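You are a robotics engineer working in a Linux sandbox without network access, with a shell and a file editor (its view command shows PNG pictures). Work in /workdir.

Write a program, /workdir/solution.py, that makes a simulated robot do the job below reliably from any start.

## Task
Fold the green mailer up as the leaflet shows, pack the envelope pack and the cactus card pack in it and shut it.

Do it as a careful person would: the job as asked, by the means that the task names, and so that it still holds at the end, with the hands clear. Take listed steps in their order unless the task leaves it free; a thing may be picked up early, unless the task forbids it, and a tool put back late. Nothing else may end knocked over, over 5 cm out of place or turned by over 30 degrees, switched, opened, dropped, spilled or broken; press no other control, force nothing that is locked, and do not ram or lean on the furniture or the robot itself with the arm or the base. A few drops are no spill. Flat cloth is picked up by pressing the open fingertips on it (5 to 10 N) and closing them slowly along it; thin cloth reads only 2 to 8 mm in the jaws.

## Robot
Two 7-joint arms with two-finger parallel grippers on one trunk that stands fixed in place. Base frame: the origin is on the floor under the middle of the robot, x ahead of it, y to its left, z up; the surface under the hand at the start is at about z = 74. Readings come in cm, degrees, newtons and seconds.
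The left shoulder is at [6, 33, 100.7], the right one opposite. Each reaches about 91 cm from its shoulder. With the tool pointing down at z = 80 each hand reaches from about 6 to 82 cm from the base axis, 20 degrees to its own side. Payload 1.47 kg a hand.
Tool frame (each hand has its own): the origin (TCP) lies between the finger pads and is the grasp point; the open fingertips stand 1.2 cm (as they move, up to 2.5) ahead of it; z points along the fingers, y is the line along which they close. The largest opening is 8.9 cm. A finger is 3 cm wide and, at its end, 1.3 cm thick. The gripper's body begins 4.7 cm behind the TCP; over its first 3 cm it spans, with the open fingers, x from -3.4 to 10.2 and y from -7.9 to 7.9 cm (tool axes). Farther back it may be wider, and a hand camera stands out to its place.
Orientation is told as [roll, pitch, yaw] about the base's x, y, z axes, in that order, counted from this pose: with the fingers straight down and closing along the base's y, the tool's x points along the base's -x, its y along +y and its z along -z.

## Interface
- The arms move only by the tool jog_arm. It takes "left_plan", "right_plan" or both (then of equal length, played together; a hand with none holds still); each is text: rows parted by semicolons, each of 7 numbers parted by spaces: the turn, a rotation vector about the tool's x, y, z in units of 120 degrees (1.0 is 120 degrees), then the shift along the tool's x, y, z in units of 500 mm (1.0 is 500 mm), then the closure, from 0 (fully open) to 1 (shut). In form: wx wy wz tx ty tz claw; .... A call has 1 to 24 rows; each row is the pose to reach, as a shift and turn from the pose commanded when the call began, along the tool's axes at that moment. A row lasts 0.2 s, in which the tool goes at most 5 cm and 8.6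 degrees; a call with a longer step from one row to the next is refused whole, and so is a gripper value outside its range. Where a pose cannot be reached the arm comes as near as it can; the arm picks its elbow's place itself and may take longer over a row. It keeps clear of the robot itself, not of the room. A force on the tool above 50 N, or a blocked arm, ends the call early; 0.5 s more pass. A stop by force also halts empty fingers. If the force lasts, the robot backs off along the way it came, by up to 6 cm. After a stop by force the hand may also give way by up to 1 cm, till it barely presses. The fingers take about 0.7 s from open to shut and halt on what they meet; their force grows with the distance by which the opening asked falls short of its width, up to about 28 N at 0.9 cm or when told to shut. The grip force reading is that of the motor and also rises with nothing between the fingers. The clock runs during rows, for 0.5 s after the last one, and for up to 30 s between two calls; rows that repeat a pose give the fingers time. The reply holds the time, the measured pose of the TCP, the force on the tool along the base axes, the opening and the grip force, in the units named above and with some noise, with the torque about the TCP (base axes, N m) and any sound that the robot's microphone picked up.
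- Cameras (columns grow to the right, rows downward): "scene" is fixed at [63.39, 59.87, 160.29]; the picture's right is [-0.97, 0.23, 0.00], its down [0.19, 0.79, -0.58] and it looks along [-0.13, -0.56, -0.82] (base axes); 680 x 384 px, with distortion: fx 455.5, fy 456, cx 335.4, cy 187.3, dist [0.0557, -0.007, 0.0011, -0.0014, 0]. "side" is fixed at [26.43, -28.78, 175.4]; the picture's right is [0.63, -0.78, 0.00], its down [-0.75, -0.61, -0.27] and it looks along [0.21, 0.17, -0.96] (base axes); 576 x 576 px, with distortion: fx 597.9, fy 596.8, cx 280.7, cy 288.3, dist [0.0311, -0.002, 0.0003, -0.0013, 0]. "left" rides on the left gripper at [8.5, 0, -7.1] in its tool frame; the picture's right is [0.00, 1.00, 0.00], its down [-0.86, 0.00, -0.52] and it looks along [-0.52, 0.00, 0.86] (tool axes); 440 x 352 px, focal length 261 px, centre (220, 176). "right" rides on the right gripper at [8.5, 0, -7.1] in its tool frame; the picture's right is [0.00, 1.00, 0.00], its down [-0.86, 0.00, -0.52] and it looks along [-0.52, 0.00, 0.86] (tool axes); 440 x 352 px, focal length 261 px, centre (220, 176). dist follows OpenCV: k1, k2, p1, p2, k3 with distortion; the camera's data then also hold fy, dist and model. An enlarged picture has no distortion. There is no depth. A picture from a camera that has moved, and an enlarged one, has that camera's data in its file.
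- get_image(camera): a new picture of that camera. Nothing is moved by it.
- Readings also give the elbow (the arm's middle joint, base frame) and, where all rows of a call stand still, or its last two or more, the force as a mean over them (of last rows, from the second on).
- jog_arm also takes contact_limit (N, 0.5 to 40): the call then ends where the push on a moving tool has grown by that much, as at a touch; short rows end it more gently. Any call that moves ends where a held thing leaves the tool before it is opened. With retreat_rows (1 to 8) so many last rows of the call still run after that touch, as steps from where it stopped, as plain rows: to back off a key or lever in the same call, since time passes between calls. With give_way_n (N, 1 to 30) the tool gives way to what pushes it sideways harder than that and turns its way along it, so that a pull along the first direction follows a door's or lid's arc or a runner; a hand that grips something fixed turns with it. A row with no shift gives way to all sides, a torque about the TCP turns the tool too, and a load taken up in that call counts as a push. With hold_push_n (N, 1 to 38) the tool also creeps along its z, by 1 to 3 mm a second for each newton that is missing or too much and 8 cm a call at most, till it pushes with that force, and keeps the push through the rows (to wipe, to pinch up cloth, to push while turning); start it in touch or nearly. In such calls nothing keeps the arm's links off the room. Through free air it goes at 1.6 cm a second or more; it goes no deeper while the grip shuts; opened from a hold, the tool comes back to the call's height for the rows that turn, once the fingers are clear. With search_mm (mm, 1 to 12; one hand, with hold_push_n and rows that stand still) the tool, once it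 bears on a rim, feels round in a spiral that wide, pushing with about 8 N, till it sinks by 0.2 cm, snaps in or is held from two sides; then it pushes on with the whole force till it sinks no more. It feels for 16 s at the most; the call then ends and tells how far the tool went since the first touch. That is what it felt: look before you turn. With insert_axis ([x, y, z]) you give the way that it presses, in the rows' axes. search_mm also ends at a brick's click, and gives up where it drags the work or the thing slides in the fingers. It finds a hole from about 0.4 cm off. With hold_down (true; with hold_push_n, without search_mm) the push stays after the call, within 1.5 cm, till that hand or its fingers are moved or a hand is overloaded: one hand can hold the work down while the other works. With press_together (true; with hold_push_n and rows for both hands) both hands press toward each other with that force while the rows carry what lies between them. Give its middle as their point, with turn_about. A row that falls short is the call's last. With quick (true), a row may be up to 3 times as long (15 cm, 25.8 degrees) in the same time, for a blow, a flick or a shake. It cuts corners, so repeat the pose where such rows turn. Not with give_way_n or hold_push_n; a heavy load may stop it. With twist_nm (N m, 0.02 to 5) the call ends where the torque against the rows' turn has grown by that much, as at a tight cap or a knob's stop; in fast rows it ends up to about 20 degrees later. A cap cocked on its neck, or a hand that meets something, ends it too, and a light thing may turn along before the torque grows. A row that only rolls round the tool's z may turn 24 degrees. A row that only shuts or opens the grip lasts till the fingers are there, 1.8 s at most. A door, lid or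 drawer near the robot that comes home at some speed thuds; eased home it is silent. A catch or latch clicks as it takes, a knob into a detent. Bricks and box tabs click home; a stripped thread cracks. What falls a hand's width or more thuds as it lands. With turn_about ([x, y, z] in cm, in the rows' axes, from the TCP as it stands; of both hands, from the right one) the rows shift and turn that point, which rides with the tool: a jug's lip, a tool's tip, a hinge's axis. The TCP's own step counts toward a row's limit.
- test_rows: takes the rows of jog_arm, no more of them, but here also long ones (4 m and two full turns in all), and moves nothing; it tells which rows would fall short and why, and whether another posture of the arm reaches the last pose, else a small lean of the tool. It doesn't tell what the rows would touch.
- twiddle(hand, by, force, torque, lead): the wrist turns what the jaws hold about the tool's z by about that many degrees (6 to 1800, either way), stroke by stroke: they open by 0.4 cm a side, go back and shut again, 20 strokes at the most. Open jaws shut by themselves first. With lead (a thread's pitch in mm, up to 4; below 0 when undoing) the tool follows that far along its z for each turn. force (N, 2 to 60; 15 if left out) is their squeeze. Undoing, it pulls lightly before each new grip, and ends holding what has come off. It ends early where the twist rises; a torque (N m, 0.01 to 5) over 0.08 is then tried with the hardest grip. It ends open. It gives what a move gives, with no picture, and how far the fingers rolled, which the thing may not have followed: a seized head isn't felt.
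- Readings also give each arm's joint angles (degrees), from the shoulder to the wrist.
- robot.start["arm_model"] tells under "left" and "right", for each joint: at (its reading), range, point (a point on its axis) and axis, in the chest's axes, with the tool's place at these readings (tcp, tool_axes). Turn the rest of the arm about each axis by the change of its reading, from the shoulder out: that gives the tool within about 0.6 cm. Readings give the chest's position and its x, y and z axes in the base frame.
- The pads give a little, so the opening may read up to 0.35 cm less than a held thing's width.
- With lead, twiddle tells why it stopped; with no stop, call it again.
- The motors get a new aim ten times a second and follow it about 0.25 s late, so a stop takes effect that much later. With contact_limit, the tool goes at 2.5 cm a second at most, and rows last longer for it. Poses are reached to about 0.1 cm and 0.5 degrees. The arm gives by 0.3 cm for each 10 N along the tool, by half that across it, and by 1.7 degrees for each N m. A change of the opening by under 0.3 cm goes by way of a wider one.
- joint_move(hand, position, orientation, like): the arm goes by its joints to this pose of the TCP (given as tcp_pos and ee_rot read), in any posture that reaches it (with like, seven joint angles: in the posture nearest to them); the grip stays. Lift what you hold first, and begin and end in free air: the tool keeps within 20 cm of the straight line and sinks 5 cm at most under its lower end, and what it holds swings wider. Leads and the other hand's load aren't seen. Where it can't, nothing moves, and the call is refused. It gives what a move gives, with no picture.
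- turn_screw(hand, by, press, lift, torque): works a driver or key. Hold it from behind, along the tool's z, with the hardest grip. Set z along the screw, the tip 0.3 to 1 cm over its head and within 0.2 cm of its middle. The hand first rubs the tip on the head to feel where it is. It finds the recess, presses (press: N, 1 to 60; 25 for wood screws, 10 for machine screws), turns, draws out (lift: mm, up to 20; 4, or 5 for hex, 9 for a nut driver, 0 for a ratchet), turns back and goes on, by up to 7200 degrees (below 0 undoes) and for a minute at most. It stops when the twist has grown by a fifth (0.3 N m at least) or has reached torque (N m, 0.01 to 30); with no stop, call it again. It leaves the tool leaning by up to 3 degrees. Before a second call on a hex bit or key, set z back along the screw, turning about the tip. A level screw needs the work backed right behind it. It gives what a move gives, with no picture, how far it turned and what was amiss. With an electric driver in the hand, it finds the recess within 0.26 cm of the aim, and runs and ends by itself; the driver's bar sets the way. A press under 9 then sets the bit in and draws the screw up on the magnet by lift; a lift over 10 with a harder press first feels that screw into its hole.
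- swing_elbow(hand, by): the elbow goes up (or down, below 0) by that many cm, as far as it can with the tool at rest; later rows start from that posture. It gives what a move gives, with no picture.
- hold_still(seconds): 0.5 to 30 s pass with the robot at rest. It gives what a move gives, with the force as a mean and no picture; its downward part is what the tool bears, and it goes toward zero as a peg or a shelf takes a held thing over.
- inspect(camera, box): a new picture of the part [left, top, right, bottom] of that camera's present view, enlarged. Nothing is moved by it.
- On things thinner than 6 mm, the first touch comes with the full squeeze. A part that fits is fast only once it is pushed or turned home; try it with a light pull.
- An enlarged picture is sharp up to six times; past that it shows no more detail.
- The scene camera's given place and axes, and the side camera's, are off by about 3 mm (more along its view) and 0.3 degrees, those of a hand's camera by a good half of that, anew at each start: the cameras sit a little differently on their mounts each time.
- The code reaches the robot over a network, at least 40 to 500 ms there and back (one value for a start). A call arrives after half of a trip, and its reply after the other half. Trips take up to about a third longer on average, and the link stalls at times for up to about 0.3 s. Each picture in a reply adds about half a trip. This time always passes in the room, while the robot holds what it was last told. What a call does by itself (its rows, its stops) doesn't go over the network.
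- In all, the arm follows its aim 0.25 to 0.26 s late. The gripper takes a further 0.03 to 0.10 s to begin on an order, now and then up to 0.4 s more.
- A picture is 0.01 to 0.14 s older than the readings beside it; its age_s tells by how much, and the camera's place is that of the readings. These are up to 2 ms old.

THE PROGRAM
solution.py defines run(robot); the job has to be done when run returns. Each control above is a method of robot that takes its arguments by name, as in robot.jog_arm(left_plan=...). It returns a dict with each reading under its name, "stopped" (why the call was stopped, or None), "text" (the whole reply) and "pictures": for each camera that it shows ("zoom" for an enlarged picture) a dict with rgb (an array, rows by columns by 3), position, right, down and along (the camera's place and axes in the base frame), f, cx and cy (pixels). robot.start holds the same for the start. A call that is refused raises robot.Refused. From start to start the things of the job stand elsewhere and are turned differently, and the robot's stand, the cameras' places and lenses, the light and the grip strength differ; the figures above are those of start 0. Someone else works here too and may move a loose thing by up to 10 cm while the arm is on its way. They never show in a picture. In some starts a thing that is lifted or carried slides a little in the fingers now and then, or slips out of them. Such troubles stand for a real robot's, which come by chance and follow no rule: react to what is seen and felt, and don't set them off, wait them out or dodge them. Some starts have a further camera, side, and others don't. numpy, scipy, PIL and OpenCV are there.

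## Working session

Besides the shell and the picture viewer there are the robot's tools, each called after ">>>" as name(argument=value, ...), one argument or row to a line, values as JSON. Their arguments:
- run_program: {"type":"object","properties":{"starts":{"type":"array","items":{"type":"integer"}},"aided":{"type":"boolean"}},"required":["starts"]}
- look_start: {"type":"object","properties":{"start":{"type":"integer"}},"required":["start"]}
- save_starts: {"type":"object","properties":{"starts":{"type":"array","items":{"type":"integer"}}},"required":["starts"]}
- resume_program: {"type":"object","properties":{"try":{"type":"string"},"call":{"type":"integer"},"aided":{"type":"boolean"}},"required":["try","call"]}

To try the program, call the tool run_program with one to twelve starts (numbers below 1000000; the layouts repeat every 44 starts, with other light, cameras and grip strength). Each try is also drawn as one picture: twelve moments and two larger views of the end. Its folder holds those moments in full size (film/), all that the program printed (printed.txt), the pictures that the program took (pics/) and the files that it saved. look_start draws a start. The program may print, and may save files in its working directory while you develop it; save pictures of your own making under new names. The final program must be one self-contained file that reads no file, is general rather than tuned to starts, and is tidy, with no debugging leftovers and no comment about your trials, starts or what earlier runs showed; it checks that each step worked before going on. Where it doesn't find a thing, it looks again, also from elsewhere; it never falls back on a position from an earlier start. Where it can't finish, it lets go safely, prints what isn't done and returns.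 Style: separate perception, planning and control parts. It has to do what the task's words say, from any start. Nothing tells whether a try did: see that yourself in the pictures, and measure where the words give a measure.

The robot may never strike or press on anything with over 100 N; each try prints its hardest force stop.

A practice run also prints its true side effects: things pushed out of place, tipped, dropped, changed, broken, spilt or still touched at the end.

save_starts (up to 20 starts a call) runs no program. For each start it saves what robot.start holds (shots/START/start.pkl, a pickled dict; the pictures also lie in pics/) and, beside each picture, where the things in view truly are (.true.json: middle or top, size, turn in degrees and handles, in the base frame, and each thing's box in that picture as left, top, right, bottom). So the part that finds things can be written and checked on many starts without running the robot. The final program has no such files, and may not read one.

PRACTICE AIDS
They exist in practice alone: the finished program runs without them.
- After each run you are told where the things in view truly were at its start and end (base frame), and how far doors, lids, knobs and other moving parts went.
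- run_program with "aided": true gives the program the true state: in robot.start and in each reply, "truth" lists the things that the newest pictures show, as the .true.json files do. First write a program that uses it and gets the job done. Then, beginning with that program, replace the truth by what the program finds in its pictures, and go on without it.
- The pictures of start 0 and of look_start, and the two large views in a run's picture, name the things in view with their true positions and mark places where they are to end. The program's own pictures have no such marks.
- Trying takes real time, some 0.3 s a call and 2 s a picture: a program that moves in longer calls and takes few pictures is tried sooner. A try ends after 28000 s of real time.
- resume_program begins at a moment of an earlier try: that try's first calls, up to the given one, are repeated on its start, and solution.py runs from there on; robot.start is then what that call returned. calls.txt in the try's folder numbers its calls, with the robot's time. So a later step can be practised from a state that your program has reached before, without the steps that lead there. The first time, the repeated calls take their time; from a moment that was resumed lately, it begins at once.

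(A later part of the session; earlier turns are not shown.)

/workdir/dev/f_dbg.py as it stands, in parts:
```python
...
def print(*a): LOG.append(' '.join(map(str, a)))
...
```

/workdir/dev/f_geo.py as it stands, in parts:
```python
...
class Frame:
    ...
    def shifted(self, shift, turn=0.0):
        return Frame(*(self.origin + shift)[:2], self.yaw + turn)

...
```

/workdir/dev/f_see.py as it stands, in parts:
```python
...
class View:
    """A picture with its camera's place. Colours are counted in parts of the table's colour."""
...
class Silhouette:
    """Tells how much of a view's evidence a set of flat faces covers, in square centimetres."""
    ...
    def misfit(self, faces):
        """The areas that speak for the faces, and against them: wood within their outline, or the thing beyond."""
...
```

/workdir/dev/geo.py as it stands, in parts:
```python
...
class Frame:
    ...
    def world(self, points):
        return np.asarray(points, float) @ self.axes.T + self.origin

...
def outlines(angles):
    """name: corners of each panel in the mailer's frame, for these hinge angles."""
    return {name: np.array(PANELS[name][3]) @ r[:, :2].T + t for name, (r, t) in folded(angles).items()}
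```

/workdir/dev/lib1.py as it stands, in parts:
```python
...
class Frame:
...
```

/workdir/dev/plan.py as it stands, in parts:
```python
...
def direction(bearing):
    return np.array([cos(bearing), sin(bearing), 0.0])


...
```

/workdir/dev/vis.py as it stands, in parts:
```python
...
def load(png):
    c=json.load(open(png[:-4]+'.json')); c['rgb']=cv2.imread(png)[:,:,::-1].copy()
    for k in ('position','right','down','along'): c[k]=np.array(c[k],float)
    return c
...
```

```bash
cd /workdir; cut -c1-190 runs/057_start8/log.txt | tail -n +14 | head -90; ls runs/057_start8/pics | tail -12
```

```text
244 428s roll_righ:1406 L(-10.1,2.0,2.8)w0.2F(0,-1,6) R(7.0,-6.2,9.5)w4.0 
246 432s lift_flap:1446 L(-10.1,1.9,2.8)w0.2F(-1,-0,7) R(23.1,-2.8,30.8)w4.0 GM(50.8,2.7,74.1|-89) 
248 437s lift_flap:1447 L(-10.5,1.9,2.1)w0.2 GM(50.9,3.5,77.8|-88/24) fw=84 low=24 
249 440s lift_flap:1448 L(-10.4,1.8,2.1)w0.2F(-3,-1,4) R(12.0,-2.2,10.7)w4.1 rfe=80 rbe=83 row=49 
250 442s lift_flap:1451 L(-10.1,1.5,2.6)w0.2F(1,-0,4) R(10.9,-1.4,5.7)w4.1 GM(50.2,2.9,74.4|-92/2) rfe=89 rbe=89 row=88 low=10 
251 444s curl:1458 L(-9.8,1.5,2.6)w0.2F(-2,0,5) R(8.9,-0.9,6.0)w4.8F(2,-0,1) GM(50.0,3.4,74.2|-94/1) riw=10 rwt=37 lbe=78 
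252 445s curl:1460 L(-9.8,1.4,2.6)w0.2F(-1,1,5) R(8.1,-0.8,5.7)w4.3F(1,1,5) rfe=95 riw=16 rwt=70 
253 447s curl:1460 L(-9.8,1.6,2.6)w0.2F(-2,-1,5) R(7.8,-0.7,4.5)w4.1F(-1,3,8) rfe=89 riw=74 rwt=66 
254 452s roll:1436 L(-9.8,1.6,2.5)w0.2F(-0,-1,4) R(16.8,-0.4,8.9)w4.2 rfe=80 riw=48 rwt=35 row=48 bw=89 
!!!! curl:1462 < roll:1432 < roll_right_wall:1408 < hook:1720 < <lambda>:1684 Failed("the right wall's roll is blocked")
255 453s hands_off:1134 L(-9.8,1.6,2.4)w2.2 fw=81 bw=80 lbe=75 
256 455s hands_off:1135 L(-10.9,-1.9,9.3)w2.2 rbe=78 
257 456s hands_off:1134 R(17.0,-0.5,9.0)w6.2 
258 457s hands_off:1135 R(23.6,-2.4,13.0)w6.2 
#### 7 end call 264 t=466
266 471s approach:1142 R(7.5,-4.8,8.7)w4.1 row=44 
  * confirm call 267 [344.3  30.3] err(0.55,-0.25|3.8)
268 473s take_wall:1367 R(4.9,-5.0,3.1)w4.1 rbe=75 riw=57 rwt=40 row=40 
269 474s take_wall:1368 R(4.9,-5.9,3.1)w0.2 GM(50.5,3.6,74.1|-90) rfe=86 fw=90 bw=77 low=6 
  * confirm call 272 [334.2  14.6] err(-0.05,-0.65|-0.2)
273 479s take_wall:1367 L(-9.4,1.8,2.8)w4.0 
274 480s take_wall:1368 L(-9.9,1.9,3.0)w0.2F(-2,1,0) 
275 481s roll_righ:1404 L(-9.9,1.9,3.0)w0.2F(-3,2,0) R(5.0,-5.8,3.1)w0.2F(3,-1,1) 
276 483s roll_righ:1405 L(-10.1,1.9,2.8)w0.2 
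280 488s roll_righ:1406 L(-10.0,1.9,2.7)w0.2F(-2,-2,8) R(5.0,-5.8,3.0)w4.0 
281 489s roll_righ:1406 L(-10.0,1.9,2.7)w0.2F(-2,-1,8) R(8.1,-5.9,9.3)w4.0 riw=48 rwt=35 
285 498s roll:1429 L(-9.9,2.0,2.7)w0.2F(-1,0,7) R(12.7,-2.0,4.3)w4.2 riw=63 rwt=46 row=43 
286 500s curl:1458 L(-10.0,1.8,2.7)w0.2F(-1,-1,7) R(8.5,-1.9,5.8)w4.6 rfe=89 rbe=88 riw=48 rwt=35 row=86 
287 502s curl:1460 L(-9.9,1.9,2.7)w0.2F(-2,-1,8) R(7.9,-2.0,5.3)w4.0 riw=61 rwt=44 
288 504s curl:1460 L(-10.0,1.9,2.7)w0.2F(-2,-0,6) R(7.7,-2.0,4.0)w3.6 riw=89 row=88 
289 505s curl:1460 L(-10.0,1.9,2.8)w0.2F(1,1,3) R(7.9,-1.9,2.9)w2.5F(0,1,6) GM(50.6,3.0,74.1|-91) riw=109 lfe=70 
290 506s curl:1463 L(-10.1,1.9,2.8)w0.3F(1,-2,5) R(8.3,-1.8,2.8)w1.7F(-3,2,1) riw=117 low=4 
291 508s roll:1433 L(-10.1,2.2,2.7)w3.0 R(8.4,-2.0,2.7)w1.6F(-0,1,3) rwt=49 
292 509s roll:1433 L(-11.2,-0.8,8.5)w3.0 
== start fron=90 back=79 ro=90 rt=51 ri=115 rfe=90 rbe=90
293 510s roll:1434 R(8.5,-1.7,3.4)w1.5 GM(50.2,2.9,74.6|-90/4) rwt=53 
294 511s roll:1434 R(8.6,-2.0,3.4)w1.4 GM(54.9,2.7,74.2|-89/1) bw=82 
295 512s roll:1434 R(8.7,-2.0,3.4)w0.9 rwt=56 low=6 
298 514s roll:1434 R(8.9,-1.9,3.0)w0.8q89,35,-46,135,40,-5,14 riw=120 stopped in row 4 (right hand): the held thing left the tool; the commanded pose is now the measured one
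299 515s roll:1434 R(8.9,-2.0,3.0)w0.8 
== 3.0 [-0.9 -0.2 -0.1] fron=88 back=82 ro=90 rt=56 ri=120 rfe=90 rbe=90 False
300 517s roll:1434 R(8.9,-2.0,3.0)w0.8 fw=87 
== 2.7 [ 0.6 -0.2  1.4] fron=87 back=83 ro=90 rt=57 ri=120 rfe=90 rbe=90 False
301 518s roll:1434 R(8.9,-1.9,2.5)w0.8F(0,-0,3) rwt=58 
== 2.4 [-0.3 -0.2  3.1] fron=85 back=83 ro=90 rt=58 ri=119 rfe=90 rbe=90 False
302 520s roll:1434 R(8.9,-1.9,2.5)w0.8F(1,-2,9) 
== 2.1 [-1.9 -1.5  9. ] fron=85 back=83 ro=90 rt=59 ri=119 rfe=90 rbe=90 False
303 521s roll:1434 R(8.7,-1.8,1.7)w0.8F(-0,0,2) fw=83 
== 1.8 [0.4 0.  2.5] fron=83 back=83 ro=90 rt=59 ri=119 rfe=90 rbe=90 False
304 523s roll:1434 R(8.9,-1.8,1.7)w0.8F(1,1,4) 
== 1.5 [ 0.6 -1.3  4. ] fron=83 back=83 ro=90 rt=59 ri=119 rfe=90 rbe=90 False
305 525s roll:1434 R(8.7,-1.8,1.5)w0.8F(1,0,3) 
== 1.2 [ 0.2 -0.5  3.3] fron=83 back=83 ro=90 rt=58 ri=120 rfe=90 rbe=90 False
306 526s roll:1434 R(8.8,-1.7,1.2)w0.8F(1,-1,6) 
== 0.9 [-0.6 -0.6  6.1] fron=82 back=83 ro=90 rt=58 ri=120 rfe=90 rbe=90 False
308 528s roll:1434 R(8.9,-1.7,1.2)w0.6F(1,0,6) 
== squeezed [ 0.5 -1.2  5.6] fron=82 back=83 ro=90 rt=58 ri=122 rfe=90 rbe=90 False
309 530s roll:1434 R(8.6,-1.3,1.1)w1.2 GM(54.4,2.6,74.1|-90) rwt=56 
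310 532s roll:1434 R(8.7,-1.3,2.2)w1.2 GM(49.7,3.0,74.9|-90/8) 
== after fron=82 back=82 ro=90 rt=55 ri=119 rfe=90 rbe=90
311 534s latch:1469 R(8.4,-1.0,4.1)w1.2g1 GM(49.4,2.9,76.0|-90/16) 
312 535s latch:1470 R(8.8,-1.0,4.1)w0.6g19 lfe=64 
313 539s latch:1471 R(8.8,-1.3,1.8)w0.6g8F(-1,0,2) GM(49.7,3.1,74.6|-90/5) 
314 540s latch:1473 R(8.6,-1.4,1.9)w1.2g1 GM(49.7,2.8,74.3|-89/2) riw=118 
315 542s latch:1469 R(8.4,-1.1,3.9)w1.2g0 GM(49.4,3.0,75.8|-90/16) 
316 543s latch:1470 R(8.7,-1.0,3.9)w0.7g7 riw=122 
317 547s latch:1471 R(8.9,-1.5,1.8)w0.7g7 GM(49.9,3.1,74.3|-90/2) 
318 548s latch:1473 R(8.6,-1.4,1.8)w1.2g0 riw=117 
319 549s latch:1469 R(8.6,-1.2,3.9)w1.2g1 GM(49.6,3.0,75.5|-90/13) 
320 551s latch:1470 R(8.9,-1.1,3.9)w0.6g20 riw=122 
321 555s latch:1471 R(8.9,-1.5,2.1)w0.6g20F(-1,-1,5) GM(50.0,3.2,74.4|-90/2) 
322 556s latch:1473 R(8.7,-1.5,2.1)w0.9g1 riw=120 
323 558s latch:1469 R(8.7,-1.1,3.9)w0.9g0 GM(49.7,3.1,75.4|-91/10) 
324 559s latch:1470 R(8.9,-1.2,3.9)w0.6g15 riw=123 
325 563s latch:1471 R(8.8,-1.5,1.9)w0.6g15F(-1,-1,3) GM(50.1,3.1,74.2|-90) 
326 564s latch:1473 R(8.5,-1.6,1.8)w1.3g0 GM(49.9,2.6,74.1|-89) riw=116 
327 568s roll:1436 R(19.1,-1.4,8.7)w4.2 GM(50.7,5.6,74.1|-93) rfe=82 riw=74 rwt=35 row=51 
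!!!! latch:1477 < latch:1718 < roll:1434 < roll_right_wall:1408 < hook:1720 < <lambda>:1684 Failed("the right wall's tabs didn't click")
328 570s hands_off:1134 L(-8.5,-1.7,8.8)w5.0 
329 572s hands_off:1135 L(-9.4,-5.3,16.0)w5.0 rbe=79 
330 572s hands_off:1134 R(19.3,-1.4,8.9)w6.1 
331 574s hands_off:1135 R(26.1,-3.5,12.9)w6.1 
#### 7 end call 337 t=582
  * confirm call 340 [264.2  32. ] err(-0.25,-2.65|2.8)
341 588s take_wall:1367 R(9.2,-4.2,3.5)w4.7F(1,1,5) GM(49.6,7.6,75.4|-93/8) rfe=88 fw=91 rwt=38 low=2 
342 593s take_wall:1368 R(9.2,-4.9,3.2)w3.3F(0,-1,5) GM(50.4,7.4,75.4|-96/8) 
!!!! take_wall:1369 < roll_right_wall:1402 < hook:1720 < <lambda>:1684 Failed("the right hand didn't get hold of the card")
343 595s hands_off:1134 R(10.7,-6.4,3.7)w5.7F(1,-0,2) GM(51.7,8.7,74.1|-93) rbe=73 riw=78 row=37 low=5 
344 597s hands_off:1135 R(14.0,-6.3,10.5)w5.3 riw=74 rwt=36 bw=79 
#### 7 end call 347 t=601
315_left.json
315_left.png
340_right.json
340_right.png
341_zoom.json
341_zoom.png
352_zoom.json
352_zoom.png
387_right.json
387_right.png
397_right.json
397_right.png
```

```bash
cd /workdir; cat > dev/cal.py <<'E'
import pickle,glob
exec(''.join(open(f'/workdir/dev/f_{n}.py').read() for n in ('geo','see','plan')))
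np.set_printoptions(precision=2,suppress=True,linewidth=200)
for f in sorted(glob.glob('/workdir/runs/048_start[68]/confirm*.pkl')+glob.glob('/workdir/runs/048_start10/confirm*.pkl'),key=lambda f:(f.split('/')[-2],int(re.findall(r'\d+',f)[-1]))):
    pos,axes,foc,cen,green,b,ang=pickle.load(open(f,'rb'))
    v=View.__new__(View); v.position,v.axes,v.focal,v.centre=pos,axes,foc,cen; g=green.astype(np.float32); B=Frame(*b[1:])
    def r(box):
        faces=[box.world(x) for x in outlines(ang).values()]; a,c=Silhouette(v,g,np.vstack(faces),4).misfit(faces); return a,c
    a,c=r(B); o='%s %s a%.0f r%.3f'%(f.split('/')[-2][4:],f.split('/')[-1][7:-4],a,c/a)
    for d in (1,2,4,8):
        q=[(lambda t:t[1]/(t[0]+1))(r(B.shifted(d*direction(k)))) for k in range(0,360,45)]; o+=' | %d: %.2f %.2f'%(d,min(q),np.median(q))
    print(o)
E
python3 dev/cal.py
```

```text
start10 90 a459 r0.001 | 1: 0.01 0.06 | 2: 0.02 0.16 | 4: 0.03 0.21 | 8: 0.04 0.16
start10 128 a364 r0.007 | 1: 0.01 0.01 | 2: 0.01 0.02 | 4: 0.01 0.04 | 8: 0.01 0.14
start10 159 a325 r0.005 | 1: 0.01 0.01 | 2: 0.01 0.05 | 4: 0.02 0.13 | 8: 0.07 0.18
start10 176 a490 r0.008 | 1: 0.02 0.05 | 2: 0.04 0.10 | 4: 0.06 0.14 | 8: 0.14 0.22
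start10 204 a448 r0.007 | 1: 0.01 0.04 | 2: 0.01 0.10 | 4: 0.04 0.16 | 8: 0.11 0.22
start10 232 a450 r0.009 | 1: 0.01 0.04 | 2: 0.02 0.10 | 4: 0.05 0.16 | 8: 0.09 0.19
start10 238 a395 r0.001 | 1: 0.01 0.05 | 2: 0.08 0.11 | 4: 0.09 0.19 | 8: 0.17 0.23
start10 336 a257 r0.042 | 1: 0.08 0.13 | 2: 0.07 0.27 | 4: 0.05 0.28 | 8: 0.08 0.31
start10 380 a278 r0.032 | 1: 0.08 0.10 | 2: 0.07 0.23 | 4: 0.05 0.22 | 8: 0.08 0.21
start10 397 a104 r0.000 | 1: 0.00 0.05 | 2: 0.01 0.19 | 4: 0.03 0.39 | 8: 0.11 0.49
start6 62 a449 r0.030 | 1: 0.00 0.04 | 2: 0.04 0.14 | 4: 0.04 0.22 | 8: 0.05 0.18
start6 100 a377 r0.004 | 1: 0.01 0.01 | 2: 0.01 0.02 | 4: 0.01 0.04 | 8: 0.01 0.14
start6 131 a333 r0.011 | 1: 0.01 0.02 | 2: 0.02 0.07 | 4: 0.05 0.13 | 8: 0.11 0.18
start6 148 a484 r0.002 | 1: 0.02 0.05 | 2: 0.04 0.10 | 4: 0.06 0.13 | 8: 0.13 0.21
start6 176 a457 r0.008 | 1: 0.01 0.04 | 2: 0.02 0.10 | 4: 0.05 0.16 | 8: 0.12 0.23
start6 204 a438 r0.011 | 1: 0.02 0.04 | 2: 0.02 0.11 | 4: 0.05 0.17 | 8: 0.09 0.21
start6 210 a396 r0.004 | 1: 0.02 0.04 | 2: 0.08 0.10 | 4: 0.10 0.18 | 8: 0.17 0.23
start6 289 a253 r0.039 | 1: 0.10 0.12 | 2: 0.05 0.30 | 4: 0.09 0.32 | 8: 0.07 0.31
start6 310 a264 r0.038 | 1: 0.06 0.13 | 2: 0.08 0.26 | 4: 0.09 0.24 | 8: 0.08 0.24
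start6 327 a102 r0.001 | 1: 0.00 0.05 | 2: 0.00 0.12 | 4: 0.02 0.21 | 8: 0.05 0.39
start8 85 a445 r0.010 | 1: 0.02 0.05 | 2: 0.03 0.16 | 4: 0.04 0.22 | 8: 0.03 0.16
start8 125 a373 r0.001 | 1: 0.01 0.01 | 2: 0.01 0.02 | 4: 0.01 0.04 | 8: 0.01 0.16
start8 155 a338 r0.006 | 1: 0.01 0.02 | 2: 0.01 0.06 | 4: 0.04 0.14 | 8: 0.09 0.18
start8 172 a475 r0.007 | 1: 0.02 0.06 | 2: 0.04 0.11 | 4: 0.07 0.14 | 8: 0.14 0.23
start8 200 a445 r0.010 | 1: 0.01 0.04 | 2: 0.01 0.10 | 4: 0.04 0.16 | 8: 0.12 0.23
start8 228 a436 r0.015 | 1: 0.02 0.04 | 2: 0.01 0.09 | 4: 0.03 0.17 | 8: 0.10 0.21
start8 234 a386 r0.008 | 1: 0.02 0.05 | 2: 0.08 0.12 | 4: 0.10 0.19 | 8: 0.16 0.23
```

```bash
cd /workdir; ls; cat b.sh; wc -l dev/*.py
```

```text
b.sh
dev
lg.sh
mk.sh
pics
runs
sheet.py
shots
solution.py
start0
v
zs.py
#!/bin/bash
# ./b.sh [last] [run_dir first] -> dev build (optionally resuming);  ./b.sh final -> clean build
cd /workdir; cat dev/f_geo.py dev/f_see.py dev/f_plan.py dev/f_ctl.py dev/f_job.py > solution.py
if [ "$1" != final ]; then cat dev/f_dbg.py >> solution.py; echo "OPT['last']=${1:-99}" >> solution.py
 if [ -n "$2" ]; then echo "OPT['first']=$3; OPT['state']=$(cat runs/$2/state$3.txt)" >> solution.py; grep -o "'call': [0-9]*" runs/$2/state$3.txt; fi
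 [ -f dev/extra.py ] && cat dev/extra.py >> solution.py
fi
python3 -c "exec(open('solution.py').read())"; python3 -m pyflakes solution.py 2>/dev/null | head; wc -l solution.py
    12 dev/arms.py
    12 dev/cal.py
    96 dev/clear.py
   170 dev/ctl.py
    26 dev/cyc.py
    49 dev/dbg.py
    25 dev/e1.py
    49 dev/e10.py
    11 dev/e11.py
    35 dev/e12.py
    40 dev/e13.py
    27 dev/e14.py
    57 dev/e15.py
    67 dev/e16.py
    34 dev/e17.py
    26 dev/e18.py
    15 dev/e19.py
    35 dev/e2.py
    19 dev/e3.py
    58 dev/e4.py
    27 dev/e5.py
    63 dev/e6.py
    13 dev/e7.py
    73 dev/e8.py
    37 dev/e9.py
    27 dev/extra.py
   194 dev/f_ctl.py
   113 dev/f_dbg.py
   185 dev/f_geo.py
   578 dev/f_job.py
   418 dev/f_plan.py
   204 dev/f_see.py
   138 dev/geo.py
    19 dev/holds.py
    16 dev/lay.py
    86 dev/lib0.py
    39 dev/lib1.py
    51 dev/mock.py
   515 dev/old_job_048.py
   345 dev/old_plan_048.py
    93 dev/plan.py
    29 dev/pz.py
    14 dev/pz2.py
    28 dev/quiet.py
    13 dev/slip.py
    85 dev/st.py
    31 dev/vis.py
    38 dev/walls.py
  4335 total
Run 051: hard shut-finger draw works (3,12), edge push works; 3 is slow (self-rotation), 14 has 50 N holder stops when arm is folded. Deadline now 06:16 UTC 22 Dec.
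Run 052: hard press + slide on the BASE panel gives 50 N spikes (any dir, servo or not); back wall / outer wall are fine.
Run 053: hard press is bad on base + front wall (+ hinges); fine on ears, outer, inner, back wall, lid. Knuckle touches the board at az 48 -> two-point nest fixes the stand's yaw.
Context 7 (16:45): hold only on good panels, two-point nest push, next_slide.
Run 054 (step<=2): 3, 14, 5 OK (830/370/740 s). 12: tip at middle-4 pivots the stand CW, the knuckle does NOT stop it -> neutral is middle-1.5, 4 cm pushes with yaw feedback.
```

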